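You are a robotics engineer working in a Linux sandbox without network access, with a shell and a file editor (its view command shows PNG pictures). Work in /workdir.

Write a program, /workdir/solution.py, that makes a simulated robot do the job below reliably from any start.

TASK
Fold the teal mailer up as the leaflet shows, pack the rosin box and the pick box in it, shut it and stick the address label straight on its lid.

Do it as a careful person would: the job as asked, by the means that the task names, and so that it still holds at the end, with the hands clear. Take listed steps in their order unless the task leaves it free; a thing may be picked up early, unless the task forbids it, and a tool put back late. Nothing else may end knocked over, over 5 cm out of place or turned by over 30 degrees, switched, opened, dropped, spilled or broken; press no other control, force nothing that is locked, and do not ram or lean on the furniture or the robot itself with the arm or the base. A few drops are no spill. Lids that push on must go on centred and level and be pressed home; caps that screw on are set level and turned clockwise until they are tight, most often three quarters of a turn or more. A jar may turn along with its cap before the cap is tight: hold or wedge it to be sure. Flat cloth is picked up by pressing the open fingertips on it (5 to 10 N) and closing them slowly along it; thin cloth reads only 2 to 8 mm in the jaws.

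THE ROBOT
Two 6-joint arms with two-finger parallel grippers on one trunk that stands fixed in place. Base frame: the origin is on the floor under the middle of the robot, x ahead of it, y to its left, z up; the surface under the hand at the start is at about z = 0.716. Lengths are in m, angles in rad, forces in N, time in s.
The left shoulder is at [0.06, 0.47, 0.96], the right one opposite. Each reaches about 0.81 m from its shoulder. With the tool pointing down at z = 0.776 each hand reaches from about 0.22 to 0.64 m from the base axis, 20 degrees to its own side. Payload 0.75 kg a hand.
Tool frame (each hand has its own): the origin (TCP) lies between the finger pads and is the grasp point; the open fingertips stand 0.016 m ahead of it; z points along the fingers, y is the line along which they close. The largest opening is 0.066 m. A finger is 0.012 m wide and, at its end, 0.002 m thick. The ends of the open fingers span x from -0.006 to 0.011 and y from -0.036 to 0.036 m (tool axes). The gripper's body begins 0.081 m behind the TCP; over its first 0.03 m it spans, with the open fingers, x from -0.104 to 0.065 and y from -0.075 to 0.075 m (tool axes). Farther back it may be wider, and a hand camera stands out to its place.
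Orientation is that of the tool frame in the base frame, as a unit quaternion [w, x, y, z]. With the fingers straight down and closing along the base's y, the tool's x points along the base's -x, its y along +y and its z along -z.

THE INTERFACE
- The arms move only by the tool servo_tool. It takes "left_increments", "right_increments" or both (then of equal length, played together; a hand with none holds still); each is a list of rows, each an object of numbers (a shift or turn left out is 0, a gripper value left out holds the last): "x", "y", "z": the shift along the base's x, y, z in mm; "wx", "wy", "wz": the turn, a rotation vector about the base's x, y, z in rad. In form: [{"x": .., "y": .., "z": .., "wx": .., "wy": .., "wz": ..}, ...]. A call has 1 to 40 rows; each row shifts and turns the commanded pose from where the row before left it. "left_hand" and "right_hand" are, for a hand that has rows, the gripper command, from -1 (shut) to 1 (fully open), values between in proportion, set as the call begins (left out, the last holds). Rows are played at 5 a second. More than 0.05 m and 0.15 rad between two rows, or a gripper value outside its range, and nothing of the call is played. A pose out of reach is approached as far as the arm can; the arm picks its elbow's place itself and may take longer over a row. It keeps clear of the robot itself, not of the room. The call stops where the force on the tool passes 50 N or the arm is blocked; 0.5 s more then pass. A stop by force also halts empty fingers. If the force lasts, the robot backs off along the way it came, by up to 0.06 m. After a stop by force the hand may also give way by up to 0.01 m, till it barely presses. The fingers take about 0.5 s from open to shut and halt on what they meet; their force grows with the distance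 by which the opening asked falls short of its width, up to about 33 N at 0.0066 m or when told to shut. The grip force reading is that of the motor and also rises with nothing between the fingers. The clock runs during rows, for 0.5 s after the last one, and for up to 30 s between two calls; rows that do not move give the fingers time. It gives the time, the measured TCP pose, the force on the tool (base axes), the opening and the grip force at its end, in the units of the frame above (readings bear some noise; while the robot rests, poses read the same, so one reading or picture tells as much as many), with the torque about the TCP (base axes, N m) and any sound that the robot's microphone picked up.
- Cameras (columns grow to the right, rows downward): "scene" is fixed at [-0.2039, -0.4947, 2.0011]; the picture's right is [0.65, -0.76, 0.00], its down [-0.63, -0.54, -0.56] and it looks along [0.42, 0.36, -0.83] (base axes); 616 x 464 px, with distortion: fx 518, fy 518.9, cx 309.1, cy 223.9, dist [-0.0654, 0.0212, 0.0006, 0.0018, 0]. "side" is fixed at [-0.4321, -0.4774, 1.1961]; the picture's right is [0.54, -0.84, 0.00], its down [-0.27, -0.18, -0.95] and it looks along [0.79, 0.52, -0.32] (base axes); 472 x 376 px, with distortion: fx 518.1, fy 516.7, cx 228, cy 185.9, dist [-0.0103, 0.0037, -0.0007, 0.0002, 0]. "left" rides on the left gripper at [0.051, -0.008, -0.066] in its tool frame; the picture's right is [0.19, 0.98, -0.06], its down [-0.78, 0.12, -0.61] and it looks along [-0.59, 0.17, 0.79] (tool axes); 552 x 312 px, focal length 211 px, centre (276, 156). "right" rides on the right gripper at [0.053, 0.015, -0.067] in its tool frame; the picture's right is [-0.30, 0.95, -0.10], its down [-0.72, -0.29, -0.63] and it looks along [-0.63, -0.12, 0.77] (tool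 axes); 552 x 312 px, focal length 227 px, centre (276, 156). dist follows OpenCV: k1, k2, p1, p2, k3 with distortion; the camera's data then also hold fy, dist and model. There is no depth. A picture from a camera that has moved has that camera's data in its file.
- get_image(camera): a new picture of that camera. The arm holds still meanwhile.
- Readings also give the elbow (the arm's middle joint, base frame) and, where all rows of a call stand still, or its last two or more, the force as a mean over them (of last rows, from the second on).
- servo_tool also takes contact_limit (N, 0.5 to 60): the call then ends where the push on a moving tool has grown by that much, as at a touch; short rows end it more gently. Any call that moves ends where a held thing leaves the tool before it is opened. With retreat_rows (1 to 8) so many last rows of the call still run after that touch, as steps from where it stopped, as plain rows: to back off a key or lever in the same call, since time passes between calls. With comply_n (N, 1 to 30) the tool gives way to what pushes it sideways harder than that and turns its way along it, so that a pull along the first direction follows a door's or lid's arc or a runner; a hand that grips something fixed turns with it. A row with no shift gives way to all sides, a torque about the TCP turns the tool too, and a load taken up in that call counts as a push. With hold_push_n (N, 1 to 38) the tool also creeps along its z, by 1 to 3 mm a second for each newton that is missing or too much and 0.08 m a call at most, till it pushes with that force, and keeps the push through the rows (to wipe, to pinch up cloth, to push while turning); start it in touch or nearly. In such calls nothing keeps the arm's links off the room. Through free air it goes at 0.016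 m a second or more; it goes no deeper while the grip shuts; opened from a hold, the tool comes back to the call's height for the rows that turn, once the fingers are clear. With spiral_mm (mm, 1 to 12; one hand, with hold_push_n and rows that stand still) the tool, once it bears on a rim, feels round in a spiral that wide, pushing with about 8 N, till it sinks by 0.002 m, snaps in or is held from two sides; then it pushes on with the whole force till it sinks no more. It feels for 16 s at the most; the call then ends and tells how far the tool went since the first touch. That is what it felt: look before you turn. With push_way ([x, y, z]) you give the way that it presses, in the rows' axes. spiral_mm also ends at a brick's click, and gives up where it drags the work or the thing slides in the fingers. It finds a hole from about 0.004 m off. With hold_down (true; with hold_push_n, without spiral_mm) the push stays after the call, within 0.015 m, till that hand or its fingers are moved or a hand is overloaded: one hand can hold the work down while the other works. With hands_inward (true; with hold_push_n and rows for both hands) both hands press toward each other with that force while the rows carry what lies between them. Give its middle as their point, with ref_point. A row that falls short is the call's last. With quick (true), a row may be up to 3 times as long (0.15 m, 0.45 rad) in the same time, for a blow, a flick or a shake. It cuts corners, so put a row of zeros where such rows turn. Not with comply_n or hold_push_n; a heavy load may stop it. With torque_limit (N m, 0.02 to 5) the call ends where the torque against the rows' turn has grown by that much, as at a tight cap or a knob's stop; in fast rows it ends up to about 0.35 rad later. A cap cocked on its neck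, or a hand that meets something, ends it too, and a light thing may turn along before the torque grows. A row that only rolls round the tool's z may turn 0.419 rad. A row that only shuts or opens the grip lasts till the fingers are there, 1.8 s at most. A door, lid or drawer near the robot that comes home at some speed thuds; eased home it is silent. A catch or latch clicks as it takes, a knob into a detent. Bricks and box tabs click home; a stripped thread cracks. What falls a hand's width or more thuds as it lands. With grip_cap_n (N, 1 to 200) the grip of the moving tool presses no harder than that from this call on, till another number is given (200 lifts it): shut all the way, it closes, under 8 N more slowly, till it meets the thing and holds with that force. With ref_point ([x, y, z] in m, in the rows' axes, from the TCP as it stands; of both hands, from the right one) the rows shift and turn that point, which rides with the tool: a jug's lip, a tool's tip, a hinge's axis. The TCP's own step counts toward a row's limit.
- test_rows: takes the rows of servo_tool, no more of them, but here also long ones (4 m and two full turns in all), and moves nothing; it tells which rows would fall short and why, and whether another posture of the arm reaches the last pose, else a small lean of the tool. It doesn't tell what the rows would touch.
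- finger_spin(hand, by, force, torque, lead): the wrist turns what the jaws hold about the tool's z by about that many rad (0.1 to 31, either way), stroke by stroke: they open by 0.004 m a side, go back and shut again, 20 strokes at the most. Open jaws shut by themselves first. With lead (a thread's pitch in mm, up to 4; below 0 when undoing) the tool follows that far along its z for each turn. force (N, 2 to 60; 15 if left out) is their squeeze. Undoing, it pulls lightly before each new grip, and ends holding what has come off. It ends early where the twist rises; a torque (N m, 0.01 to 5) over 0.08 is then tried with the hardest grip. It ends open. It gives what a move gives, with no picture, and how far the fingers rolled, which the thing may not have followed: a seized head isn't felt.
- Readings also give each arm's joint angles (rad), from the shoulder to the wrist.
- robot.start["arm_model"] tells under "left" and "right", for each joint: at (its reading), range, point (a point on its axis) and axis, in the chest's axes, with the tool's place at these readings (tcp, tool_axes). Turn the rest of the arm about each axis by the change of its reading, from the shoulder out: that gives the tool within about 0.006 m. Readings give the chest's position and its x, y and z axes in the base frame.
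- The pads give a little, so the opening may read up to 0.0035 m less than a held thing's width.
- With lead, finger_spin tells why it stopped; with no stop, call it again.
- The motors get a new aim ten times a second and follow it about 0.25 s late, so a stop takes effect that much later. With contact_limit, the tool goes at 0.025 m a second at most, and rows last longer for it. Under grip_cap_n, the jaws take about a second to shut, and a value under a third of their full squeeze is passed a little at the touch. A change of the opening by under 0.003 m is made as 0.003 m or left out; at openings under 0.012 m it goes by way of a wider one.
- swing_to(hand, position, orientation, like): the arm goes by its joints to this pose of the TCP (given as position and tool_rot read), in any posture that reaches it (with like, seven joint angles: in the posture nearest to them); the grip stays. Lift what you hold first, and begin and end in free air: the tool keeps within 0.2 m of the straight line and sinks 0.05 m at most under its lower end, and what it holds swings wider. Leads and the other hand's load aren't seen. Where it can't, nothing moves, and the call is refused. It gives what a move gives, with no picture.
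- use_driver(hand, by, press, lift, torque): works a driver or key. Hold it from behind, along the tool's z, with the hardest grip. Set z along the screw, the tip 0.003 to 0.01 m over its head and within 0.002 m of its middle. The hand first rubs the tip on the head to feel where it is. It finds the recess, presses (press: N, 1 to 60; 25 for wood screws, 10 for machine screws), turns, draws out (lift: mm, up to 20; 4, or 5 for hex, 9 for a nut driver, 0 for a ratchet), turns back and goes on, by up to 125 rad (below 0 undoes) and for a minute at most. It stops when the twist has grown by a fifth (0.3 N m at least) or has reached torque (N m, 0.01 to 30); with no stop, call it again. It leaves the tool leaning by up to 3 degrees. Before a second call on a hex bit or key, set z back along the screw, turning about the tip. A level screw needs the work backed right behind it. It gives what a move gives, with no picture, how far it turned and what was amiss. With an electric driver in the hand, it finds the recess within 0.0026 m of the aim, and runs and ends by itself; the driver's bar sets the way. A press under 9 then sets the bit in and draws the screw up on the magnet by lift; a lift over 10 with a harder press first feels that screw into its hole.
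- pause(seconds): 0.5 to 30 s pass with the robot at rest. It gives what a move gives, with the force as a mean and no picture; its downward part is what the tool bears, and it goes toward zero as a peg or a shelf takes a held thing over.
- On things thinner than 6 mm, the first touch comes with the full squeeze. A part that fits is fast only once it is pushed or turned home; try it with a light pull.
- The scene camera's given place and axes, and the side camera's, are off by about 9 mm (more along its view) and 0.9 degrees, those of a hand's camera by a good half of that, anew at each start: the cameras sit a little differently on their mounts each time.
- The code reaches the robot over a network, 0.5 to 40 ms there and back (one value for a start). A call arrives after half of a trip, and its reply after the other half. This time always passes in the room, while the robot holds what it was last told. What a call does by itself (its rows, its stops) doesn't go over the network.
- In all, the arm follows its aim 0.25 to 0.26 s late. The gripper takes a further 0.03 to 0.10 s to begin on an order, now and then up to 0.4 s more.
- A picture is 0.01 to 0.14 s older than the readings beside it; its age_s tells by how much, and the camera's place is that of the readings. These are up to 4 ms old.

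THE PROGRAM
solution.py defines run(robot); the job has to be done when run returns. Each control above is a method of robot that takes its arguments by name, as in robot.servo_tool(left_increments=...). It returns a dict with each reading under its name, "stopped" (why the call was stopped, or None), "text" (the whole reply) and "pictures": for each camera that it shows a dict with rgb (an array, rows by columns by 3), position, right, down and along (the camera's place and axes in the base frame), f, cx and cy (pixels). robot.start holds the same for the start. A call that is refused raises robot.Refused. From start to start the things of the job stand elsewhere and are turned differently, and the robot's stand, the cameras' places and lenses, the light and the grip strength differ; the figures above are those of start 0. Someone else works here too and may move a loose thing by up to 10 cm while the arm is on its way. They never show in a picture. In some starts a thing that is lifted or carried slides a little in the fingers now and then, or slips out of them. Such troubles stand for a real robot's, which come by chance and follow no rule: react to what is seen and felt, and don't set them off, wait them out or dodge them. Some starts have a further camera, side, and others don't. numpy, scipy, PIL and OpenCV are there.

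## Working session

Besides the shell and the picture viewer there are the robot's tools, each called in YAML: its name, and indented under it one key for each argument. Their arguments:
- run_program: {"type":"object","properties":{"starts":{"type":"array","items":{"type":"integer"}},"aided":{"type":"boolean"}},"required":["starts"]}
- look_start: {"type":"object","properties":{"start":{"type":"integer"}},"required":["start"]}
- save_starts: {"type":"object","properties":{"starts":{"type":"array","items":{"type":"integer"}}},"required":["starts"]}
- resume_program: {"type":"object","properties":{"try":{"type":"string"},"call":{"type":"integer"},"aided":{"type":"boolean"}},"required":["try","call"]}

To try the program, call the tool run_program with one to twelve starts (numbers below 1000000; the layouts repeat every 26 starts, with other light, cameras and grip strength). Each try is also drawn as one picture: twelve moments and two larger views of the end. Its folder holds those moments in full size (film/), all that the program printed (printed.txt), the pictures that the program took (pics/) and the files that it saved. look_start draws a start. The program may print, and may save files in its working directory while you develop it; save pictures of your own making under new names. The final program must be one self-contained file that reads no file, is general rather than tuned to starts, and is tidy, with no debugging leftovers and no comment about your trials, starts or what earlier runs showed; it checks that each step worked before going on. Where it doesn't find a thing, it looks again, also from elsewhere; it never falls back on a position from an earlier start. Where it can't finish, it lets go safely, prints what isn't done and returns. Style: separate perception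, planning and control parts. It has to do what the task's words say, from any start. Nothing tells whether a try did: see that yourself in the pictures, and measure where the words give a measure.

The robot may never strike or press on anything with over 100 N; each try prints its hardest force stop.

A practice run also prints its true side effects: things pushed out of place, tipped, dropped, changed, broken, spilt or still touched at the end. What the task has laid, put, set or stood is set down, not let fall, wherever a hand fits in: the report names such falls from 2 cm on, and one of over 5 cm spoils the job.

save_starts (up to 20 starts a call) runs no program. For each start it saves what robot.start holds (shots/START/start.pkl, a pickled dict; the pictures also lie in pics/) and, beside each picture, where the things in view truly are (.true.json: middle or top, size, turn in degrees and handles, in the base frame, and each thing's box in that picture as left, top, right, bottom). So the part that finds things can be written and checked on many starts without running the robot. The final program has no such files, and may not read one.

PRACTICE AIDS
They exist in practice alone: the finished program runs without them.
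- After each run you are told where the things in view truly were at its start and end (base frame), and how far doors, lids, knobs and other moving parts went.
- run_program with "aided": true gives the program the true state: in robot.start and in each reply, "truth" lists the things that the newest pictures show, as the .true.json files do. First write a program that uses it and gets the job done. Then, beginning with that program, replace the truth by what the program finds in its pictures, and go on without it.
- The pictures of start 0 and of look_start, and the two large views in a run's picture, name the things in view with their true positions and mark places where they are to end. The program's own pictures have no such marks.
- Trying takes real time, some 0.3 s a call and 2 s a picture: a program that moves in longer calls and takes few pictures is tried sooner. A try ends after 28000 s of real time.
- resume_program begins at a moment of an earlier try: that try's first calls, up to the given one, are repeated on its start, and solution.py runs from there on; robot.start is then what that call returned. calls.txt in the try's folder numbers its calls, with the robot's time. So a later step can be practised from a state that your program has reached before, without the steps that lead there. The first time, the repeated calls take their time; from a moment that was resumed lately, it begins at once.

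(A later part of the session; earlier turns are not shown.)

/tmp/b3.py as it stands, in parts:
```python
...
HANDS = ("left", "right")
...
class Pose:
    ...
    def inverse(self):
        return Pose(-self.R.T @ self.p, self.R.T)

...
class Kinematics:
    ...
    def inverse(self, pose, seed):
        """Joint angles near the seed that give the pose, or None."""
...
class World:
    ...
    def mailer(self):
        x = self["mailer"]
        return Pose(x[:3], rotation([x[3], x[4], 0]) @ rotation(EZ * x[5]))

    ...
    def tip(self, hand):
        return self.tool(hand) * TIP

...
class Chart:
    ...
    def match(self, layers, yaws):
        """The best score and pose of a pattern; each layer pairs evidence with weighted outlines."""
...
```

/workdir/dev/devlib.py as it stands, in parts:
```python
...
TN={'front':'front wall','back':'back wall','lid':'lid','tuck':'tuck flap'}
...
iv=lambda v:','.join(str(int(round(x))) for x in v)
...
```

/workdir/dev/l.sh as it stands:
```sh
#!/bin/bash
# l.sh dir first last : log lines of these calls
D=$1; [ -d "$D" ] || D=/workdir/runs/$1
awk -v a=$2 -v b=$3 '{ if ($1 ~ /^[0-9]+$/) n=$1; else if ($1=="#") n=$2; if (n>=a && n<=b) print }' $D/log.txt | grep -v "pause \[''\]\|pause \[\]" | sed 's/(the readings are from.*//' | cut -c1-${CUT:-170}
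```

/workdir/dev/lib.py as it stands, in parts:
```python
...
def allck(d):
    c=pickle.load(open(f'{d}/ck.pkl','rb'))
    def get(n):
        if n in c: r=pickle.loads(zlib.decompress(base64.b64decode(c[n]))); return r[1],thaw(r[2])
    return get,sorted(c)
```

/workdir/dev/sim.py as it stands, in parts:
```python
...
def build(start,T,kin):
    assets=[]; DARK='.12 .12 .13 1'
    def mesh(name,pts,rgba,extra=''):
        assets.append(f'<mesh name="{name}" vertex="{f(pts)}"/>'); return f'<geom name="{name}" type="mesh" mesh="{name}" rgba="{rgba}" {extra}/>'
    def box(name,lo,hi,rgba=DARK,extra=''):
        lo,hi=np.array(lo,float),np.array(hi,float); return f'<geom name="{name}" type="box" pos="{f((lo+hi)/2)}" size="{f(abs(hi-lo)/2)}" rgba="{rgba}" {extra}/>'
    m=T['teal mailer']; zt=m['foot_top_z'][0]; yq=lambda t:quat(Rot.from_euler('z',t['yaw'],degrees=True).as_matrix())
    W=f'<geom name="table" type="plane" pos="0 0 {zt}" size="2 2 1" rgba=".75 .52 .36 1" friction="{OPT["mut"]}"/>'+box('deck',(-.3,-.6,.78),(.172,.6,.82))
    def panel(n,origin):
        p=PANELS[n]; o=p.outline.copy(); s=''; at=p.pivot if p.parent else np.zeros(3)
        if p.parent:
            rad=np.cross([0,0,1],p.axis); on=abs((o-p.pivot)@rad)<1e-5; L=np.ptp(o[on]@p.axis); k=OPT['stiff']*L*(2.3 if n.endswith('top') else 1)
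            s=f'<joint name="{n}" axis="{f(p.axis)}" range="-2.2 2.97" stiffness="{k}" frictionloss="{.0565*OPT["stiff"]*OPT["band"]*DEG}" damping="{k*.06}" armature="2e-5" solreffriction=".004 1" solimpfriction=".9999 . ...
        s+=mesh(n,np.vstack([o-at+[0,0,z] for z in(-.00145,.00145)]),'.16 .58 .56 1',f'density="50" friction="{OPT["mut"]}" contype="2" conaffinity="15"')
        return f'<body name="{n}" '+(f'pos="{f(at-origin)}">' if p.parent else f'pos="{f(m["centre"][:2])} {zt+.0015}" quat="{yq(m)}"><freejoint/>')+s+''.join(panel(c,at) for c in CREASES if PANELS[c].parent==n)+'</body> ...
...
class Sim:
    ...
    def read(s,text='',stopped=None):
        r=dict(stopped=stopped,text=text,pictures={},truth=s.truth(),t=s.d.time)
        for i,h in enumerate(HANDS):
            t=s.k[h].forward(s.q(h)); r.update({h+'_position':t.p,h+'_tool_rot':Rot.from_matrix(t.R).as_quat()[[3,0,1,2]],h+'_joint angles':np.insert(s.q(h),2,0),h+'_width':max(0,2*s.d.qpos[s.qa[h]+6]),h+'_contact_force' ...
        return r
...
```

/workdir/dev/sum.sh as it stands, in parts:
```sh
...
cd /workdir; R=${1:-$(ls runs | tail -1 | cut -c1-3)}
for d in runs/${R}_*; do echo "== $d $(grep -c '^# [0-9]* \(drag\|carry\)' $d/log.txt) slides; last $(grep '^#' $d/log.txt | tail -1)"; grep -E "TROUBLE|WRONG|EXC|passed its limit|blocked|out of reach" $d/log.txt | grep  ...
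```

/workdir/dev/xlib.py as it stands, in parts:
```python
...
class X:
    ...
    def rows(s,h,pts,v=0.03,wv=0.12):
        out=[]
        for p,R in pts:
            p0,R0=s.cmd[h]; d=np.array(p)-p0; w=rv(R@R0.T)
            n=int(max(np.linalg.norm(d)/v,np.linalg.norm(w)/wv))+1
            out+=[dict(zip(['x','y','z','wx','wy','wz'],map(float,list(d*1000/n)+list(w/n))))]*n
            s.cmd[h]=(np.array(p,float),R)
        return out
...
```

```bash
cd /workdir && cat dev/lib.py; cat > dev/thold.py <<'EOF'
exec(open('/workdir/dev/lib.py').read())
for d in sys.argv[1:]:
    get,ns=allck(d); cur={}
    def flush(h):
        if h in cur:
            c=cur.pop(h)
            if len(c)>3: print(d[-12:],h[0],c[0][0],'at',iv(c[0][2]),'r%.2f'%c[0][3],'push',iv([c[0][4],c[-1][4]]),'F',iv([np.linalg.norm(x[1]) for x in c[:9]]),'last',iv(c[-1][1]))
    for n in ns:
        T,j=get(n); w=j.world
        for h in HANDS:
            p=np.linalg.norm(j.arms.push[h][:3]); F=np.array(j.arms.reading[h+'_contact_force']); t=(w.mailer.inverse()*w.tip(h)).p*1e3
            if h in cur and (p<5 or np.linalg.norm(cur[h][-1][2]-t)>15): flush(h)
            if p>5: cur.setdefault(h,[]).append((n,F,t,np.linalg.norm((w.tip(h).p-w.arms[h].points[0])[:2]),p))
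EOF
python3 dev/thold.py runs/058_start{20,3,13,6} runs/059_start{7,13} | cut -c1-150
```

```text
import glob,pickle,sys,json,os
src=''.join(open(f).read() for f in sorted(glob.glob('/workdir/src/*.py')))+open('/workdir/dev/devlib.py').read()
exec(compile(src,'all','exec'),globals())
def load_pics(d):
    P=pickle.load(open(f'/workdir/{d}/pics.pkl' if d[0]!='/' else d+'/pics.pkl','rb'))
    for p in P:
        if p['data']['rgb'].ndim<3: p['data']['rgb']=cv2.imdecode(p['data']['rgb'],1)
        p['world']=thaw(pickle.loads(p['world']))
    return P
def load_ck(d,n=None):
    c=pickle.load(open(f'/workdir/{d}/ck.pkl','rb')); n,T,o=pickle.loads(zlib.decompress(base64.b64decode(c[max(c) if n is None else n]))); return T,thaw(o)
def views_of(d):
    P=load_pics(d); T,j=load_ck(d); W=j.world; out=[]
    for p in P:
        v=View(p['camera'],p['data']); w=p['world']; s=W.state.copy()
        for h in HANDS: s[W.at[h,'drift']]=0
        w.state=s; w.place(v); v.n=p['n']; out.append(v)
    return out,W,T
S12=(0,2,3,5,6,7,13,15,16,19,23,25)

def allck(d):
    c=pickle.load(open(f'{d}/ck.pkl','rb'))
    def get(n):
        if n in c: r=pickle.loads(zlib.decompress(base64.b64decode(c[n]))); return r[1],thaw(r[2])
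    return get,sorted(c)
/058_start20 l 99 at -106,85,2 r0.57 push 16,16 F 24,26,8,12 last 6,-5,9
/058_start20 r 110 at 43,-9,5 r0.53 push 20,20 F 31,32,33,31,32,32,32,32 last 0,2,32
/058_start20 l 126 at -146,-1,5 r0.46 push 20,20 F 41,41,41,40,41,40 last -6,3,39
/058_start20 r 147 at 100,-85,2 r0.45 push 16,20 F 21,11,17,19,30 last -9,-10,27
/058_start20 l 158 at -146,-4,5 r0.46 push 20,20 F 41,41,41,39,38,41,39 last -6,2,39
/058_start20 r 188 at 144,-12,6 r0.44 push 20,20 F 43,43,43,43,42,42,42,42,43 last -4,-2,41
/058_start20 l 225 at -147,-1,5 r0.44 push 20,20 F 45,43,44,43,42,45,43,42,43 last -4,0,42
/058_start20 l 254 at -192,-1,1 r0.41 push 16,20 F 18,13,19,18,33 last -11,12,28
/058_start20 r 265 at 145,1,6 r0.47 push 20,20 F 42,42,42,41,40,42,36,41,41 last -2,3,34
/058_start20 r 300 at 193,0,2 r0.44 push 16,20 F 21,12,19,17,33 last -10,-13,29
/058_start20 l 311 at -68,-14,67 r0.48 push 20,20 F 43,43,44,43,43,41,43,43,43 last -7,0,40
/058_start20 l 393 at -71,-12,68 r0.48 push 20,20 F 47,46,45,45,40,37,36,38 last -1,-4,38
/058_start20 l 412 at -72,-13,68 r0.48 push 20,20 F 46,44,44,45,44,44,44,44 last -7,2,43
/058_start20 r 442 at 70,-13,68 r0.53 push 20,20 F 40,40,41,41,40,41,40,40 last -8,-6,39
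/058_start20 l 498 at 5,8,66 r0.56 push 10,10 F 14,14,16,15,15 last 3,-2,15
s/058_start3 l 96 at -105,85,2 r0.57 push 16,16 F 23,23,13,13 last 7,-7,8
s/058_start3 r 107 at 43,-11,5 r0.50 push 20,20 F 35,36,35,35,36 last -3,0,36
s/058_start3 l 120 at -146,-1,5 r0.47 push 20,20 F 43,41,43,39,40,39 last -6,2,38
s/058_start3 l 141 at -101,-85,2 r0.46 push 16,20 F 22,12,21,20,34 last -11,14,28
s/058_start3 r 152 at 143,-3,5 r0.43 push 20,20 F 40,40,43,43,44,43 last -7,-2,42
s/058_start3 r 170 at 146,0,5 r0.43 push 20,20 F 36,37,38,38,37,37,37,38,37 last -3,1,36
s/058_start3 l 196 at -147,-1,5 r0.49 push 20,20 F 40,39,39,40,38,38,37,37,37 last -3,2,35
s/058_start3 l 223 at -194,0,1 r0.45 push 16,20 F 21,12,22,19,34 last -11,15,28
s/058_start3 r 234 at 142,1,5 r0.43 push 20,20 F 38,39,39,40,39,38,36,41,40 last -5,-1,42
s/058_start3 r 271 at 192,0,1 r0.40 push 16,20 F 20,12,21,18,33 last -12,-11,29
s/058_start3 l 282 at -71,-14,67 r0.54 push 20,20 F 39,40,39,39,39,37,36,41,38 last -3,-1,35
/058_start13 r 77 at 106,86,1 r0.50 push 16,16 F 22,21,9,9 last 4,3,7
/058_start13 l 88 at -44,-10,5 r0.49 push 20,20 F 37,36,37,37,37,36,35 last -2,4,35
/058_start13 r 114 at 145,1,6 r0.44 push 20,20 F 42,41,40,35,39,37 last -3,0,37
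/058_start13 l 146 at -100,-85,2 r0.39 push 16,16 F 20,12,20,19 last -1,1,19
/058_start13 r 157 at 144,-5,5 r0.51 push 20,20 F 33,33,30,33,34,33 last -2,0,33
/058_start13 r 186 at 146,-1,6 r0.51 push 20,20 F 32,33,34,34,33,32,32,32,33 last -2,2,32
/058_start13 l 212 at -146,1,6 r0.44 push 20,20 F 43,43,43,43,42,43,42,41,42 last -4,3,41
/058_start13 l 250 at -193,0,3 r0.39 push 16,20 F 19,13,19,20,31 last -9,10,28
/058_start13 r 261 at 144,-1,5 r0.48 push 20,20 F 39,39,38,38,39,36,33,40,38 last -4,2,31
/058_start13 r 294 at 192,-1,1 r0.44 push 16,16 F 17,11,21,19 last -1,-2,18
/058_start13 l 305 at -67,-15,68 r0.47 push 20,20 F 46,46,46,45,45,44,46,48,46 last -4,0,43
s/058_start6 l 109 at -107,84,2 r0.57 push 16,20 F 24,24,11,12,14 last 6,-8,10
s/058_start6 r 120 at 41,-17,6 r0.42 push 20,20 F 47,45,46,46,46,45,45 last -5,-4,44
s/058_start6 l 135 at -146,-1,5 r0.49 push 20,20 F 29,29,29,28,32,32 last -3,-4,32
s/058_start6 r 178 at 100,-85,2 r0.34 push 16,20 F 19,13,17,15,35 last -13,-10,31
s/058_start6 l 189 at -145,-2,5 r0.54 push 20,20 F 34,35,33,34,35,34 last -5,1,34
s/059_start7 r 119 at 107,84,3 r0.56 push 16,20 F 24,21,9,12,11,14,15 last 8,7,10
s/059_start7 l 129 at -41,-17,5 r0.46 push 10,24 F 22,41,40,39,40,42,40,40 last -2,-4,40
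s/059_start7 l 148 at -148,-1,5 r0.38 push 10,24 F 23,6,4,5 last -1,2,4
s/059_start7 l 182 at -147,-2,5 r0.38 push 10,24 F 27,48,48,47,47,48,8,1 last -1,0,0
s/059_start7 r 251 at 99,-84,2 r0.42 push 16,20 F 20,10,22,30,26,33,31 last -12,-10,27
s/059_start7 l 261 at -147,-2,6 r0.46 push 10,24 F 23,42,42,41,42,42,42 last -7,1,41
s/059_start7 r 279 at 147,0,6 r0.45 push 10,24 F 28,43,44,45,45,42,45,44,44 last -4,-1,42
s/059_start7 l 306 at -147,-1,6 r0.46 push 10,24 F 28,46,46,47,46,44,44,44,45 last -5,1,42
s/059_start7 l 349 at -193,-1,2 r0.40 push 16,20 F 20,13,22,22,22,36,37 last -11,16,32
s/059_start7 r 359 at 147,-1,6 r0.43 push 10,24 F 19,39,40,40,41,41,39,38,43 last -4,4,40
s/059_start7 r 420 at 193,0,2 r0.39 push 16,20 F 27,13,19,22,22,34,35 last -9,-14,31
s/059_start7 l 430 at -72,-12,68 r0.49 push 10,24 F 22,5,4,4 last -1,2,4
s/059_start7 r 469 at 192,0,2 r0.40 push 16,20 F 22,13,21,23,23,35,35 last -10,-14,30
s/059_start7 l 479 at -73,-14,68 r0.48 push 10,24 F 23,4,5,4 last 0,1,4
s/059_start7 r 517 at 192,0,2 r0.40 push 16,20 F 19,13,20,24,23,35,35 last -11,-13,31
s/059_start7 l 527 at -73,-14,68 r0.48 push 10,24 F 26,6,5,4 last -2,2,3
s/059_start7 l 562 at -73,-13,68 r0.48 push 10,24 F 23,6,5,7 last -2,2,6
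s/059_start7 r 600 at 193,0,2 r0.40 push 16,20 F 20,12,20,28,28,35,36 last -11,-14,31
/059_start13 r 83 at 106,85,1 r0.50 push 16,20 F 21,25,12,12,12,11,11 last 4,1,10
/059_start13 l 93 at -41,-16,5 r0.49 push 10,24 F 20,37,35,35,38,36,35 last -2,-1,35
/059_start13 r 122 at 146,-2,5 r0.44 push 10,24 F 22,43,43,43,38,41,40 last -4,2,39
/059_start13 l 155 at -99,-85,2 r0.39 push 16,20 F 21,12,20,24,25,31,28 last -8,6,26
/059_start13 r 165 at 147,-1,5 r0.51 push 10,24 F 21,34,34,36,36,38,38 last -3,-2,37
/059_start13 r 194 at 147,-1,5 r0.51 push 10,24 F 20,34,35,35,34,34,35,35,34 last -1,4,35
/059_start13 l 221 at -146,0,6 r0.44 push 10,24 F 24,44,44,46,44,43,45,45,46 last -4,2,43
/059_start13 l 264 at -193,0,2 r0.39 push 16,20 F 20,14,20,23,21,30,30 last -9,10,27
/059_start13 r 274 at 146,-1,5 r0.48 push 10,24 F 20,38,39,38,39,39,36,34,40 last -3,3,37
/059_start13 r 313 at 194,-1,2 r0.44 push 16,20 F 21,13,20,27,27,29,29 last -8,-10,26
/059_start13 l 323 at -71,-14,68 r0.48 push 10,24 F 23,5,3,3 last -2,1,2
/059_start13 r 362 at 193,-1,2 r0.44 push 16,20 F 21,13,20,29,28,30,29 last -7,-9,26
/059_start13 l 372 at -72,-14,69 r0.47 push 10,24 F 25,3,3,2 last -1,0,1
/059_start13 r 410 at 192,-1,1 r0.45 push 16,20 F 19,13,20,22,22,30,28 last -6,-9,26
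/059_start13 l 420 at -71,-13,68 r0.47 push 10,24 F 24,4,3,3 last -1,1,3
/059_start13 r 469 at 192,-1,1 r0.43 push 16,20 F 21,12,20,22,22,29,29 last -7,-11,26
/059_start13 l 479 at -72,-14,68 r0.47 push 10,24 F 25,2,2,3 last 0,1,2
/059_start13 r 520 at 194,-1,1 r0.43 push 16,20 F 20,12,20,19,20,29,28 last -7,-10,25
```

```bash
cd /workdir && dev/l.sh 059_start7 356 392; echo; dev/l.sh 059_start7 178 196
```

```text
356 L -186,-1,74 w65.9 | LI=7 M343,-6,722/-90
357 L -194,-9,50 |
358 R 146,-2,16 w60.0 |
359 R 147,-1,6 F-3,-3,19 |
360 R 147,-1,6 F-8,-4,38 | M344,-7,722/-91
  see 453/631 470/667 err 3,2/0.8
364 L -195,-9,4 |
365 L -52,-9,106 | LT=18 LI=56
366 L -207,-21,137 | back=82 LT=5 LI=26
367 L -201,15,60 e-1,0,-2 w14.1 | LO=24
368 L -63,16,69 e-1,1,-5 F-1,-4,15 | LFE=95 LO=90 LT=64 LI=46
369 L -62,17,67 F2,-3,36 | LBE=98 LT=85 LI=19
370 pause ['stops so far: 4, the hardest at 63 N']
371 L -213,-15,144 | back=84 LFE=94? LBE=94? LO=89? LT=53 LI=34
# 371 lock_side left
372 L -160,-5,65 w50.2 | LFE=89 LBE=89 LO=50
373 L -73,-2,42 | front=87 LFE=94 LBE=93 LO=88 LT=80 LI=49 M345,-7,722/-91
374 L -86,-2,28 e1,0,2 w42.0 | LFE=90 LBE=90 LO=89 LT=98 LI=61
375 L -88,-2,30 e4,0,5 w32.7 | LFE=89 LBE=89 LT=80 LI=86 stopped in row 3 (left hand): the held thing left the tool; the commanded pose is now the measured one
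376 R 143,-2,6 F-4,-5,43 | LT=81 LI=85
377 L -94,-2,30 e0,0,4 w26.2 | LFE=90 LBE=90 LO=90 LT=70 LI=109 stopped in row 3 (left hand): the held thing left the tool; the commanded pose is now the measured one
378 R 143,-2,6 F-2,-5,46 |
379 L -91,-2,30 e3,0,4 w16.0 | LT=63 LI=117
380 L -91,-2,29 e3,0,3 w16.5 | LT=64 LI=116
381 L -92,-2,28 e3,0,2 F12,4,16 w17.1 | LT=72 LI=108
382 L -92,-2,27 e3,1,1 F6,1,21 | LT=80 LI=100 heard: click, click
383 L -91,-2,28 e4,0,-2 | front=88 M345,-7,723/-91 stopped in row 3 (right hand): the force on the tool passed its limit at 54 N 
384 R 143,-2,6 F-7,-3,37 |
TROUBLE 384 a move was cut short < lock_side fold_side
# 384 recover
385 L -68,-13,105 e-1,0,-4 w38.8 | M345,-7,722/-91
386 L -308,-49,254 e-3,-1,-6 w65.7 | back=88
387 R 195,-4,68 e1,-2,-3 w65.9 |
388 R 295,-46,258 |
  see 336/1191 793/1291 574/1109 err 2,3/0.3 LO-90 LT-80 LI-93 LW-18
  WRONG LO 0 is 90 LT 0 is 80 LI 7 is 100 LW -18 is 1
# 392 look_around

# 180 fold_back_wall right
181 L -147,-1,14 w60.0 |
182 L -147,-2,5 F-2,-2,27 |
183 L -147,-2,5 F0,-5,48 |
184 R 186,119,103 w0.0 |
  see 736/822 736/819 err 1,1/0.5
188 R 67,180,33 | back=42 RW=1
189 R 72,11,39 e1,17,17 F5,6,19 | back=144 LFE=1 LBE=-13 RBE=-13 RT=1 RW=2
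190 pause ['stops so far: 1, the hardest at 56 N']
191 R 72,10,36 e-106,-103,-58 | back=148 LBE=-31 RBE=-30 stopped in row 2 (left hand): the force on the tool passed its limit at 55 N 
192 L -147,-1,5 F1,-7,47 | LBE=-29 RBE=-28
TROUBLE 192 a move was cut short < fold_back_wall do_next_step
# 192 recover
193 R 73,16,38 e-63,9,-46 w21.7 | back=146 LBE=-28 M336,57,722/-91 stopped in row 2 (left hand): the force on the tool passed its limit at 63 N 
194 L -146,-1,6 | back=145 LBE=-26 RBE=-25 stopped in row 3 (left hand): the force on the tool passed its limit at 55 N 
TROUBLE 194 a move was cut short < back_off recover
195 R 359,-45,256 e1,-1,-4 w65.9 | back=89 lid=1 LBE=-16 M302,47,722/-104
196 L -173,10,102 e23,12,31 w65.9 |
```

```bash
cd /workdir && grep -n -B6 "WRONG" runs/059_start3/log.txt | head -14 | cut -c1-150; grep -n -B5 "WRONG" runs/059_start2/log.txt | head -8 | cut -c1-150; cat dev/pics.py; grep -h -A1 "held thing left" runs/05[89]*/log.txt | grep -v "held\|^--" | cut -c1-60
```

```text
110-112 L -104,77,74 e2,-2,0 w66.1 | back=4 lid=-1 M375,7,727/-90/tilt3
111-113 L -110,89,38 e-3,-3,-4 w54.0 |
112-114 R 40,-15,14 w60.0 |
113-115 R 40,-15,5 F-5,2,16 | M375,7,724/-90
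114-116 R 40,-14,5 F-7,-1,32 |
115-  see 628/843 658/817 err -2,-4/-0.2 front+30
116:  WRONG front 30 is 0
--
124-   tight left j5 0.19 slack 0.49
125-124 L -174,32,122 w54.0 | back=40 LBE=14 LW=-1
126-125 L -225,-72,149 w66.1 | RW=-1
127-126 R 45,-14,105 | M373,6,724/-90
128-127 R 224,-70,150 w65.7 |
129-  see 1044/1208 1084/1273 1044/1208 1044/1208 err -2,-4/0.2 front+30
321-341 L -214,10,1 e-4,1,0 R 77,42,1 e-2,1,0 | M373,3,730/-85
322-342 L -210,-18,130 R 211,-18,129 | M374,3,730/-85
323-343 L -224,-71,150 w66.0 | lid=1
324-344 R 224,-72,150 w65.7 |
325-  see 793/1211 952/1144 err 2,1/0.8 front+14 back-6 tuck+5
326:  WRONG front 14 is 0
--
328-349 R -6,-87,65 | back=83
# pics.py dir cols scale over n1 n2 ... : the program's pictures with these call numbers
exec(open('/workdir/dev/lib.py').read())
d=sys.argv[1]; d=d if os.path.isdir(d) else 'runs/'+d; cols=int(sys.argv[2]); sc=float(sys.argv[3]); ns=[]
for a in sys.argv[5:]:
    a=a.split('-'); ns+=range(int(a[0]),int(a[-1])+1)
P=load_pics(d); get,cks=allck(d); out=[]
for p in P:
    if p['n'] not in ns: continue
    if sys.argv[4]=='1': im=cv2.resize(overlay(get(min(c for c in cks if c>=p['n']))[1].world,View(p['camera'],p['data'])),None,fx=.5*sc,fy=.5*sc,interpolation=cv2.INTER_AREA)
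    else:
        im=p['data']['rgb'][:,:,::-1]; im=cv2.resize(im[::-1,::-1] if p['camera'] in HANDS else im,None,fx=sc,fy=sc,interpolation=cv2.INTER_AREA if sc<1 else cv2.INTER_CUBIC)
    H,W=int(312*sc),int(552*sc); t=np.zeros((H,W,3),'u1'); y=max(0,(im.shape[0]-H)//2); x=max(0,(im.shape[1]-W)//2); c=im[y:y+H,x:x+W]; t[:c.shape[0],:c.shape[1]]=c
    cv2.putText(t,f"{p['n']} {p['camera']}",(3,14),0,.5,(0,0,255),1); out.append(t)
while len(out)%cols: out.append(out[0]*0)
cv2.imwrite('v/a.png',np.vstack([np.hstack(out[i:i+cols]) for i in range(0,len(out),cols)]))
275 R 144,0,6 F-6,-2,27 | LO=89 LT=73 LI=100
318 L -68,-14,68 F1,-2,42 | LT=95
278 R 145,2,6 F-3,-3,32 |
280 R 145,2,6 F-5,-2,28 |
324 L -68,-14,67 F-1,-5,40 | RT=85
326 L -68,-13,67 F-1,-6,41 w49.9 | RI=107
247 R 141,1,5 F1,-5,42 | LI=82
249 R 141,2,5 F0,-3,38 w60.4 | LFE=89 LBE=89 LO=89 LT=73 LI=
295 L -70,-13,66 F0,-4,39 w49.8 | LT=95 LI=85 RI=83
297 L -70,-13,66 F2,-4,35 w50.2 | LT=95 LI=85
292 R 143,-1,5 F-9,-3,29 |
138 L -110,90,33 w54.9 |
326 R 144,-2,5 F1,-5,41 | LBE=90
328 R 144,-2,5 F-2,-6,32 | LFE=90 LBE=90 LO=90 LT=74 LI=97
573 R 145,-1,6 F-9,-4,30 | LT=67 LI=100
575 R 145,-1,6 F-4,-5,33 | LFE=89
634 R 147,-1,6 F-3,-7,38 | LBE=89 LO=12 LI=39
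376 R 143,-2,6 F-4,-5,43 | LT=81 LI=85
378 R 143,-2,6 F-2,-5,46 |
```

```bash
cd /workdir && python3 dev/pics.py 059_start3 3 0.9 1 117-119 && cp v/a.png v/b.png && python3 dev/pics.py 059_start2 3 0.9 1 345-348 && python3 -c "
import cv2,numpy as np
cv2.imwrite('v/a.png',np.vstack([cv2.imread('v/b.png'),cv2.imread('v/a.png')]))"
```

```text
(no output)
```

View /workdir/v/a.png

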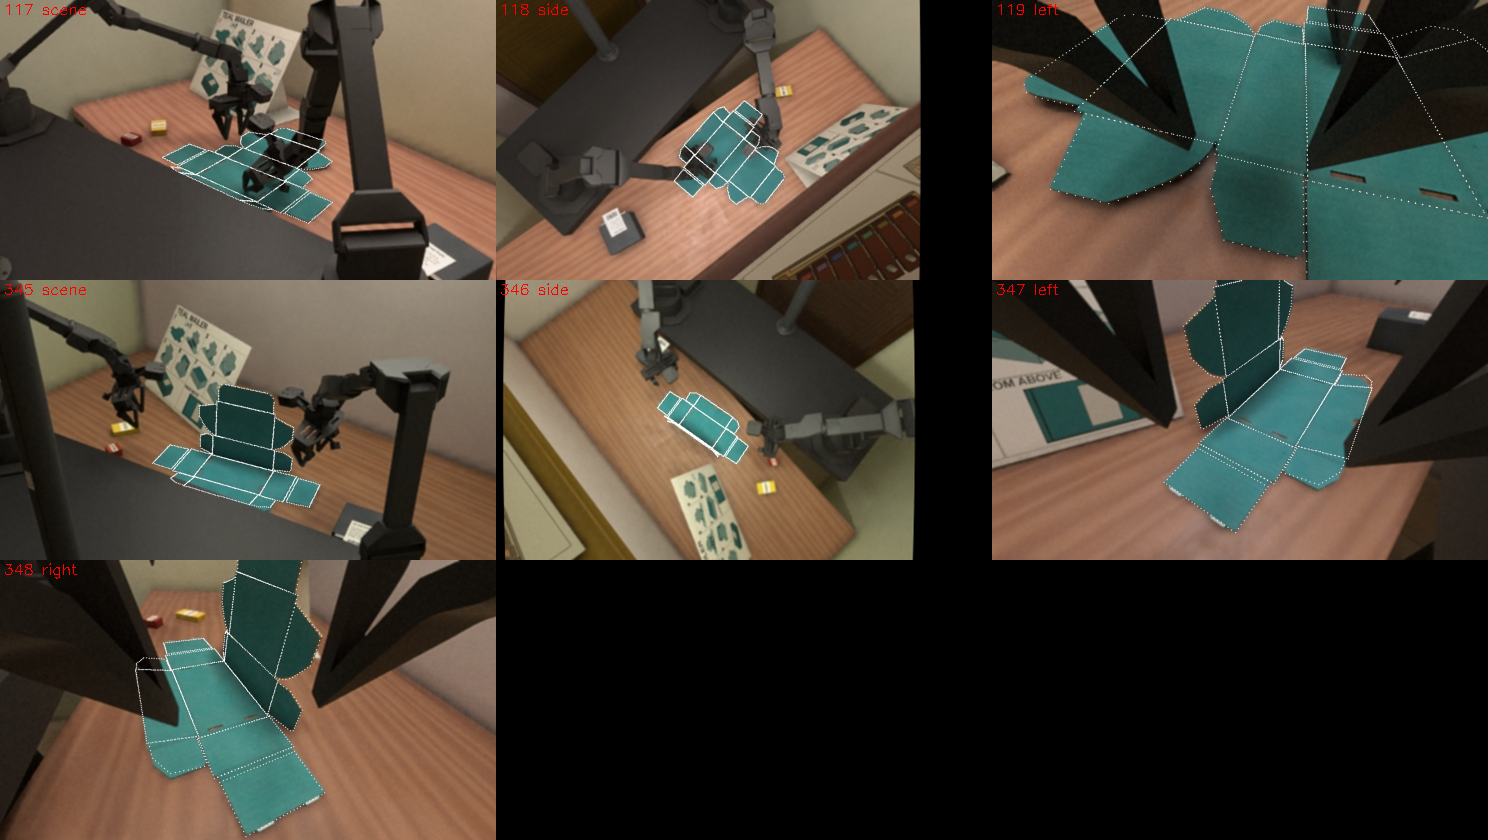

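```bash
cd /workdir && cat > dev/tpinch.py <<'EOF'
exec(open('/workdir/dev/lib.py').read())
for d in sys.argv[1:]:
    get,ns=allck(d); L=open(d+'/log.txt').read().split('\n')
    for l in L:
        m=re.match(r'# (\d+) (raise_back_wall|fold_front_wall|fold_side) (\w+)',l)
        if not m: continue
        n0,h=int(m[1]),m[3]; rows=[]
        for n in [n for n in ns if n0<n<n0+20]:
            T,j=get(n); w=j.world; p=np.linalg.norm(j.arms.push[h][:3])
            if p>15:
                t=w.mailer.inverse()*w.tip(h); o=w.opening[h]/2; tips=t([[0,-o,0],[0,o,0]])*1e3; ax=0 if 'side' in m[2] else 1
                tips=tips[np.argsort(np.abs(tips[:,ax]))]; rows.append((n,tips,o*2e3,w,T,ax))
            elif rows: break
        if rows:
            w,T=rows[0][3:5]; ax=rows[0][5]
            print(d[-2:],m[2][5:10],h[0],rows[0][0],'r%.2f'%np.linalg.norm((w.tip(h).p-w.arms[h].points[0])[:2]),'in %.1f>%.1f'%(abs(rows[0][1][0,ax]),abs(rows[min(3,len(rows)-1)][1][0,ax])),'|',*['%.1f/%.1f w%.1f |'%(r[1][0,2],r[1][1,2]-r[1][0,2],r[2]) for r in (rows[:4]+rows[4:][-1:])])
EOF
python3 dev/tpinch.py runs/059_* | sed 's/ w6[56].[0-9]//g'
```

```text
13 _back r 83 r0.50 in 51.6>51.6 | 1.2/0.1 | 2.4/-4.0 | 1.0/-2.5 | 1.1/-1.2 w60.7 | 1.2/22.2 w60.1 |
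13 front l 155 r0.39 in 51.5>56.7 | 2.2/-0.2 | 2.9/-4.1 | 1.7/-2.8 | 1.8/-1.0 w60.7 | 2.3/22.2 w60.1 |
13 side l 264 r0.39 in 159.7>162.0 | 2.3/0.2 | 3.6/-4.2 | 1.9/-2.4 | 2.3/-1.1 w61.4 | 2.7/22.6 w60.4 |
13 side r 313 r0.44 in 160.6>164.1 | 1.6/0.3 | 2.2/-3.7 | 1.1/-2.2 | 1.4/-0.5 w60.7 | 1.7/22.4 w59.7 |
13 side r 362 r0.44 in 160.4>164.5 | 1.7/0.2 | 2.6/-4.0 | 1.4/-2.1 | 1.2/-0.3 w60.1 | 1.8/22.4 w59.4 |
13 side r 410 r0.45 in 159.5>163.3 | 1.4/0.0 | 2.6/-4.1 | 1.3/-2.1 | 1.3/-0.7 w59.7 | 1.6/21.8 w58.7 |
13 side r 469 r0.43 in 159.4>163.7 | 1.0/0.2 | 2.0/-3.9 | 0.9/-1.6 | 1.2/-0.3 w59.7 | 1.4/22.0 w58.7 |
13 side r 520 r0.43 in 161.1>164.7 | 1.1/0.4 | 2.2/-4.1 | 0.9/-2.0 | 0.9/-1.0 w56.8 | 1.4/21.0 w56.1 |
t2 _back l 127 r0.57 in 50.7>55.0 | 0.9/0.1 | 2.5/-4.6 w64.8 | 0.7/-2.8 | -0.7/-1.0 w55.8 | 0.1/20.4 w55.5 |
t2 _back l 193 r0.57 in 52.2>58.0 | 0.7/0.5 | 1.8/-4.2 | 0.9/-2.6 | 1.2/-0.9 w51.6 | 1.2/-0.9 w51.6 |
t2 _back l 233 r0.56 in 51.2>56.3 | 0.4/0.1 | 1.8/-4.6 w64.8 | 1.1/-2.5 | 1.2/-1.2 w53.7 | 1.2/-1.1 w53.4 |
t2 _back l 291 r0.56 in 52.3>53.9 | -0.1/0.2 | 1.7/-4.1 | 1.1/-2.1 | 1.0/-0.4 w60.3 | 1.7/21.1 w57.6 |
23 _back r 152 r0.57 in 52.6>53.5 | 1.5/0.4 | 2.3/-3.9 | 1.6/-2.6 | 1.6/-1.3 w59.8 | 1.8/21.6 w58.3 |
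23 front r 201 r0.48 in 52.3>54.2 | 1.2/0.1 | 2.4/-4.2 | 0.7/-2.5 | 0.8/-1.2 w60.7 | 1.2/22.8 w59.8 |
23 side l 299 r0.43 in 160.1>162.5 | 1.5/0.2 | 2.6/-4.1 | 1.0/-2.1 | 1.0/-0.6 w61.5 | 1.3/23.0 w60.6 |
23 side r 347 r0.45 in 159.9>163.4 | 1.4/-0.1 | 3.2/-4.3 | 1.2/-1.6 | 1.2/-0.3 w60.6 | 1.8/22.7 w59.8 |
23 side r 395 r0.45 in 160.4>163.2 | 1.3/0.1 | 3.0/-4.1 | 1.4/-1.6 | 1.3/-0.2 w59.7 | 1.7/22.4 w58.8 |
23 side r 443 r0.46 in 159.5>162.6 | 1.5/-0.0 | 3.1/-4.1 | 1.6/-2.0 | 1.7/-0.3 w60.1 | 1.8/22.3 w59.2 |
23 side r 491 r0.47 in 159.6>162.0 | 1.6/0.1 | 3.0/-4.2 | 1.3/-2.1 | 1.5/-0.8 w58.5 | 1.8/21.9 w57.6 |
t3 _back l 105 r0.55 in 52.5>53.2 | 1.9/0.6 | 2.4/-4.0 | 1.4/-2.6 | 1.6/-1.0 w60.4 | 2.4/21.9 w59.3 |
t6 _back l 115 r0.57 in 51.7>52.3 | 1.3/0.3 | 2.5/-4.2 | 1.5/-2.4 | 1.4/-1.3 w61.8 | 2.1/5.3 w14.8 |
t6 _back l 158 r0.56 in 51.5>53.5 | 0.9/0.2 | 2.3/-4.1 | 1.2/-2.5 | 1.3/-0.8 w60.3 | 2.0/7.4 w20.6 |
t6 _back l 201 r0.56 in 52.2>52.5 | 1.1/0.3 | 2.4/-3.9 | 1.2/-2.2 | 1.2/-0.6 w60.9 | 2.1/6.8 w18.8 |
t6 _back l 246 r0.55 in 51.5>52.1 | 0.9/0.0 | 2.3/-4.3 | 1.0/-2.6 | 0.9/-1.2 w61.2 | 1.6/22.1 w59.2 |
t6 front r 317 r0.33 in 52.2>53.8 | 2.0/0.3 | 3.4/-4.4 | 2.0/-2.5 | 1.7/-1.3 w60.6 | 2.4/22.5 w59.7 |
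t6 side l 546 r0.41 in 159.6>162.5 | 1.3/0.2 | 3.5/-4.2 | 1.4/-1.4 | 1.2/0.1 w61.5 | 1.9/23.3 w60.6 |
t6 side l 629 r0.48 in 92.9>90.1 | 8.7/12.5 w36.0 | 8.1/12.0 w35.7 | 8.2/11.9 w35.7 | 8.0/11.9 w36.0 |
t7 _back r 119 r0.56 in 51.2>52.9 | 2.6/0.2 | 3.3/-4.0 w64.8 | 2.1/-2.9 | 2.1/-1.3 w61.7 | 2.5/22.7 w60.4 |
t7 front r 251 r0.42 in 50.8>53.3 | 1.8/-0.1 | 2.6/-4.0 | 1.6/-2.6 | 1.4/-1.1 w62.9 | 2.1/23.3 w61.6 |
t7 side l 349 r0.40 in 160.1>163.5 | 1.6/0.3 | 3.3/-4.1 | 1.9/-1.6 | 1.8/-0.2 w60.6 | 2.0/22.9 w59.9 |
t7 side r 420 r0.39 in 160.3>162.9 | 2.2/0.1 | 4.1/-4.2 | 2.4/-1.5 | 2.3/-0.4 w60.0 | 2.7/22.5 w59.3 |
t7 side r 469 r0.40 in 159.3>162.7 | 2.4/-0.0 | 3.8/-4.3 | 2.3/-2.3 | 2.3/-0.7 w61.2 | 2.5/22.7 w60.0 |
t7 side r 517 r0.40 in 159.0>161.8 | 2.3/-0.1 | 3.5/-4.1 | 2.0/-2.4 | 2.2/-0.9 w59.7 | 2.7/22.2 w58.7 |
t7 side r 600 r0.40 in 159.9>162.6 | 2.0/0.1 | 3.3/-4.0 | 2.0/-2.0 | 2.0/-0.9 w57.6 | 2.4/21.6 w56.6 |
```

```bash
cd /workdir && for r in "059_start6 114 123" "059_start6 160 166" "059_start6 203 209" "059_start6 248 266" "059_start2 125 146"; do dev/l.sh $r | grep -v tight; echo; done
```

```text
114 L -106,85,6 |
115 L -106,84,1 F-4,-3,19 |
116 L -105,85,0 F-8,-6,12 |
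117 L -106,85,0 |
118 L -106,83,1 w61.8 | back=1
119 L -106,83,1 |
120 L -109,69,8 e-3,-8,-5 w32.8 | lid=-1 M334,-100,719/-82
121 L -112,69,5 e-6,-8,-8 w14.8 | M335,-99,719/-82
122 L -107,81,74 e-1,2,1 w66.1 | M329,-102,719/-81
TROUBLE 122 the flap slipped off the finger < pinch_up raise_back_wall
# 122 recover
123 L -106,54,156 e1,0,2 |

160 L -106,85,0 w66.1 |
161 L -106,84,1 w60.3 | back=2 M329,-102,719/-81
162 L -106,84,1 |
163 L -109,71,9 e-3,-5,-4 w38.9 | back=1 M329,-100,719/-80
164 L -112,69,6 e-6,-7,-7 w20.6 | M329,-99,720/-81/tilt1
165 L -106,80,74 w66.1 | M321,-100,720/-81
TROUBLE 165 the flap slipped off the finger < pinch_up raise_back_wall
# 165 recover
166 L -105,51,155 |

203 L -106,85,0 | M321,-100,719/-81
204 L -107,83,1 w60.9 | back=2 LBE=1
205 L -107,83,1 |
206 L -110,74,10 e-4,-3,-3 w46.1 | back=3 M319,-98,719/-80
207 L -113,70,5 e-7,-6,-7 w18.8 | M321,-97,722/-81/tilt3
208 L -107,81,75 e-1,2,1 w65.5 | M316,-99,722/-80/tilt3
TROUBLE 208 the flap slipped off the finger < pinch_up raise_back_wall
# 208 recover
209 L -105,53,155 |

248 L -106,85,0 w65.5 | M316,-99,719/-80
249 L -107,83,0 w61.2 | back=5 LBE=1 M317,-99,719/-80
250 L -107,83,0 |
251 L -109,79,13 e-3,2,0 w59.2 | back=27 LBE=12 M317,-98,719/-79
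252 L -109,79,13 e-3,2,0 |
253 L -105,78,75 e1,-1,1 w66.1 | back=6 lid=-2 M316,-98,724/-79/tilt5
254 L -107,92,41 w53.9 |
255 R 40,-15,15 w60.0 | M316,-98,723/-79/tilt4
256 R 40,-16,6 F-3,-1,23 | M315,-98,719/-79
257 R 40,-16,6 F-4,-4,41 |
  see 595/857 605/860 err 1,1/0.1 front+7
261 L -106,92,5 | M316,-98,719/-79
262 L -106,30,45 w54.5 | back=87 LBE=23 LW=-2
264 L -174,33,124 w53.9 | back=44 LBE=10
265 L -226,-72,151 w66.1 | lid=-1
266 R 45,-17,104 e0,-2,-1 | M316,-99,719/-79

125 L -108,82,5 e-2,-2,-1 |
126 L -105,84,7 |
127 L -106,84,1 F-2,-1,22 |
128 L -106,84,0 F-12,-12,14 w64.8 |
129 L -106,84,-1 w65.4 |
130 L -107,83,-1 e-1,1,-2 w55.8 | M351,-59,730/-93
131 L -107,83,-1 e-1,1,-2 |
132 L -112,74,10 e-6,-1,-2 | back=22 LBE=-2 M346,-56,730/-91
133 L -112,74,10 e-6,-1,-2 |
134 L -105,80,75 e1,1,1 w65.7 | back=5 LBE=-3 LO=-4 M351,-60,770/-91/tilt17
135 L -108,90,37 e-1,-2,-5 w55.8 | LBE=-4 M358,-57,771/-93/tilt13
136 R 39,-17,17 e-1,-2,2 w60.0 | back=-3 LBE=6 RFE=3 RBE=6 RO=5 RT=2 M357,-54,750/-94/tilt9
137 R 41,-17,5 e1,-2,0 | back=1 RT=1 M354,-51,730/-92 stopped in row 4 (left hand): the held thing left the tool; the commanded pose is now the measured one
138 L -110,90,33 w54.9 |
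139 R 41,-17,5 e1,-2,0 F4,-6,23 |
140 R 41,-17,4 e1,-2,0 F3,-6,46 |
  see 524/762 525/761 err 3,2/0.3
144 L -109,91,2 e-2,-2,-3 |
145 L -107,92,2 e0,0,-3 |
146 L -107,93,6 |
```

```bash
cd /workdir && cat > /tmp/pr.py <<'EOF'
exec(open('/workdir/dev/lib.py').read())
out={}
for d in sys.argv[1:]:
    get,ns=allck(d); L=open(d+'/log.txt').read().split('\n')
    for l in L:
        m=re.match(r'# (\d+) (raise_back_wall|fold_front_wall|fold_side) (\w+)',l)
        if not m: continue
        n0,h=int(m[1]),m[3]; rows=[]; c={'raise_back_wall':'back','fold_front_wall':'front'}.get(m[2],h+' inner')
        for n in [n for n in ns if n0<n<n0+24]:
            T,j=get(n); p=np.linalg.norm(j.arms.push[h][:3]); a=T['teal mailer '+TN[c]]['now']
            if p>15 or rows: rows.append((p>15,a))
        if rows:
            k=[r[0] for r in rows].index(False); out.setdefault(c.split()[-1],[]).append(f"{d[-2:]}:{rows[min(3,k-1)][1]:.0f}>{rows[k-1][1]:.0f}>{rows[k][1]:.1f}>{rows[min(k+3,len(rows)-1)][1]:.1f}")
for k,v in out.items(): print(k,*v)
EOF
python3 /tmp/pr.py runs/05[89]_*; sed -n 1,60p src/e_planning.py
```

```text
back 13:0>22>3.0>3.0 t2:0>0>0.2>0.2 20:0>22>3.0>3.0 t3:0>23>3.4>3.4 t6:0>22>3.0>3.1 t9:0>23>3.1>3.4 13:1>22>3.9>4.0 t2:0>22>5.3>1.1 t2:3>3>1.9>1.9 t2:3>3>2.0>2.0 t2:3>22>4.2>4.4 23:1>22>4.9>4.9 t3:1>22>3.9>4.1 t6:1>0>0.2>0.2 t6:2>1>0.8>0.8 t6:2>3>3.4>3.4 t6:5>27>6.3>6.3 t7:1>23>4.2>4.4
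front 13:0>24>5.6>5.6 20:0>25>6.1>6.1 t3:0>25>6.1>6.1 t6:0>24>5.6>5.6 t9:0>1>1.0>1.0 13:1>24>6.7>6.7 23:1>25>7.0>7.0 t6:1>24>7.2>7.2 t7:1>26>7.5>7.5
inner 13:0>25>5.8>5.8 13:0>23>5.5>5.5 20:0>24>5.6>5.6 20:0>24>5.4>5.4 t3:0>24>5.8>5.8 t3:0>25>5.7>5.7 13:2>24>6.9>6.9 13:2>24>6.8>6.8 13:8>30>10.3>10.3 13:12>35>13.3>13.3 13:12>35>14.7>14.7 13:16>38>16.5>16.5 23:2>24>6.8>6.8 23:2>24>6.8>6.8 23:8>30>10.2>10.2 23:12>34>12.9>12.9 23:14>37>15.5>15.5 t6:2>24>6.6>6.6 t6:25>25>38.8>25.0 t7:2>24>6.6>6.6 t7:1>24>6.5>6.5 t7:8>31>11.1>11.1 t7:12>35>14.9>14.9 t7:16>39>17.3>17.3
# ======================================================================================
# Planning
# ======================================================================================

SIDE = {"left": -1, "right": 1}
OTHER = {"left": "right", "right": "left"}


class Place:
    """A fingertip pose in the mailer's frame, written for the right hand (mm, degrees).

    The left hand takes the mirror image. Upright, the fingers close along y, with the camera
    outward; twist turns the camera toward the front; then the hand leans outward by out and
    toward the front by fore, and swings round toward the front by swing. The point lies aside of the fingers' middle along their closing
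    line: +33 is the far finger's tip when fully open. There the hand presses down, inward and
    toward the front with so many newtons.
    """

    def __init__(self, x, y, z, out=0.0, fore=0.0, twist=0.0, aside=0.0, swing=0.0, press=0.0, inward=0.0, forward=0.0):
        self.values = dict(x=x, y=y, z=z, out=out, fore=fore, twist=twist, aside=aside, swing=swing,
                           press=press, inward=inward, forward=forward)

    def but(self, **changes):
        return Place(**{**self.values, **changes})

    def moved(self, **changes):
        return self.but(**{key: self.values[key] + change for key, change in changes.items()})

    def pose(self, hand):
        x, y, z, out, fore, twist, aside, swing, *_ = self.values.values()
        turn = rotation(-EZ * swing * DEG) @ rotation(EX * fore * DEG) @ rotation(EY * out * DEG) @ rotation(-EZ * twist * DEG)
        mirror = np.array([SIDE[hand], 1, 1])
        camera, fingers = mirror * turn[:, 0], -mirror * turn[:, 2]
        return Pose(mirror * ([x, y, z] - aside * turn[:, 1]) * MM, np.c_[camera, cross(fingers, camera), fingers])

    def wrench(self, hand):
        """Force, and torque about the middle of the fingertips."""
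        force = -np.array([SIDE[hand] * self.values["inward"], self.values["forward"], self.values["press"]])
        return np.array([force, cross(self.but(aside=0).pose(hand).p - self.pose(hand).p, force)])


def polar(radius, degrees):
    return radius * np.array([np.cos(degrees * DEG), np.sin(degrees * DEG)])


class Sweep:
    """The room that hands and card take up during some work, in the frame of the thing worked on."""

    def __init__(self, tracks, card=(), cell=12 * MM):
        """tracks: for each hand, its fingertip poses with the opening at each; card: further points."""
        self.tools, points = {}, [np.reshape(card, (-1, 3))]
        for hand, track in tracks.items():
            self.tools[hand] = [pose * TIP.inverse() for pose, _ in track]
            for (before, _), (pose, opening) in zip(track[:1] + track, track):
                twist, hull = pose.twist_to(before), hand_hull(opening)
                steps = int(np.linalg.norm(twist[:3]) / 0.02 + np.linalg.norm(twist[3:]) / 0.2) + 1
                points += [pose.nudged(twist * step / steps)(hull) for step in range(steps)]
        points = np.vstack(points)
        points = points[points[:, 2].argsort()]
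        self.points = points[np.unique(np.round(points[:, :2] / cell), axis=0, return_index=True)[1]]
```

```bash
cd /workdir && grep -h -E "front=1[3-9][0-9]" -A2 runs/05[89]*/log.txt | grep -v "pause\|^--\|tight" | sed 's/(the readings.*//' | cut -c1-130; echo; grep -h -E "back=1[3-9][0-9]" -A2 runs/05[89]*/log.txt | grep -v "pause\|^--\|tight" | sed 's/(the readings.*//' | cut -c1-110 | head -24
```

```text
160 L 8,14,41 e3,1,16 F-3,-6,21 w42.9 | front=142 LFE=-7 RFE=-8 M415,73,727/-101
162 L -101,-59,107 w43.9 | front=84 LFE=-4 RFE=-4
162 R -10,6,39 e-5,-7,14 F9,-9,21 w43.7 | front=145 LFE=-15 RFE=-15 M385,5,715/-95
164 R 100,-59,106 | front=87 M385,5,715/-96
155 L 7,8,38 e2,-5,13 F-11,-11,23 w43.3 | front=147 LFE=-20 RFE=-20 M384,-34,724/-91
157 L -102,-58,106 w44.1 | front=88 LFE=-22 RFE=-22
192 R -7,11,37 e-2,-2,12 F8,-10,25 w43.2 | front=148 LFE=-25 RFE=-25 M377,-120,719/-88
194 R 99,-59,107 w44.1 | front=89
172 L 9,14,40 e4,1,15 F-3,-7,21 w43.2 | front=142 LFE=-7 RFE=-8 M417,70,727/-102
174 L -100,-59,107 w43.9 | front=84 LFE=-4 RFE=-4
219 R -8,6,39 e-3,-7,14 F14,-10,20 w43.7 | front=144 LFE=-14 RFE=-13 M399,36,727/-97
221 R 100,-58,107 | front=86 LFE=-12 RFE=-12 M399,35,727/-97
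335 R -7,9,38 e-2,-4,13 w43.5 | front=146 LFE=-22 RFE=-22 M373,-118,719/-86 stopped in row 13 (right hand): the force on the tool 
336 L -147,1,5 F9,0,27 | LFE=-21 RFE=-21
TROUBLE 336 a move was cut short < fold_front_wall do_next_step
268 R -8,9,39 e-3,-4,14 F10,-10,24 w43.1 | front=146 LFE=-18 RFE=-18 M378,-18,722/-89
270 R 100,-60,107 w44.1 | front=88 LFE=-20 RFE=-20

120 L -71,12,41 e0,17,19 F-6,3,24 | back=142 LBE=-8 LW=2 RBE=-8 RT=2
122 L -179,113,94 | back=90 LBE=-16 RBE=-17
132 R 71,12,40 e0,17,17 F4,4,19 | back=144 LBE=-13 LT=2 RBE=-12
134 R 179,113,95 | back=89 LBE=-17 RBE=-15
126 R 70,11,38 e-1,16,16 F1,5,18 | back=145 LBE=-16 LT=2 RBE=-15 M376,-30,724/-90
128 R 178,113,94 | back=90 LBE=-18 RBE=-16 M376,-31,724/-90
141 R 71,11,37 e0,16,15 F1,6,20 | back=145 LFE=1 LBE=-18 LT=2 RBE=-18 RW=2 M332,-101,719/-82
143 R 178,113,96 e-1,0,2 | back=89 LBE=-16 RBE=-15
151 R 72,11,39 e1,16,16 F5,3,18 | back=145 LFE=1 LBE=-17 LT=2 RBE=-17 RT=1 RW=2
153 R 178,112,95 | back=89 RBE=-15
129 L -71,12,41 e0,17,18 F-7,5,24 | back=142 LBE=-8 LW=2 RBE=-9 RT=2 M335,21,727/-91
131 L -180,112,94 | back=90 LBE=-16 RBE=-18
328 R 69,11,39 e-2,16,17 F0,7,18 | back=145 LFE=1 LBE=-16 LT=2 RBE=-16 RW=2
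330 R 178,111,93 | back=90 LBE=-18
186 R 71,12,40 e0,17,18 F4,4,19 | back=143 LFE=1 LBE=-11 LT=2 RBE=-11 RT=1 RW=2
188 R 178,111,94 | back=89 LBE=-17 RBE=-13 RI=1
140 L -71,12,39 e0,17,16 F-5,4,18 | back=144 LBE=-14 LT=1 RBE=-14
142 L -178,112,92 | back=150? LBE=-15 LI=1 RBE=-17
143 L -224,-72,149 w65.7 | back=89 lid=2 M374,6,724/-90
144 R 151,2,105 | lid=1 M374,5,724/-90
291 R 71,11,37 e0,16,15 F2,5,21 | back=146 LFE=1 LBE=-18 LT=2 RBE=-18 RW=2
293 R 178,112,95 | back=89 LBE=-16 RBE=-15
189 R 72,11,39 e1,17,17 F5,6,19 | back=144 LFE=1 LBE=-13 RBE=-13 RT=1 RW=2
191 R 72,10,36 e-106,-103,-58 | back=148 LBE=-31 RBE=-30 stopped in row 2 (left hand): the force on the tool p
```

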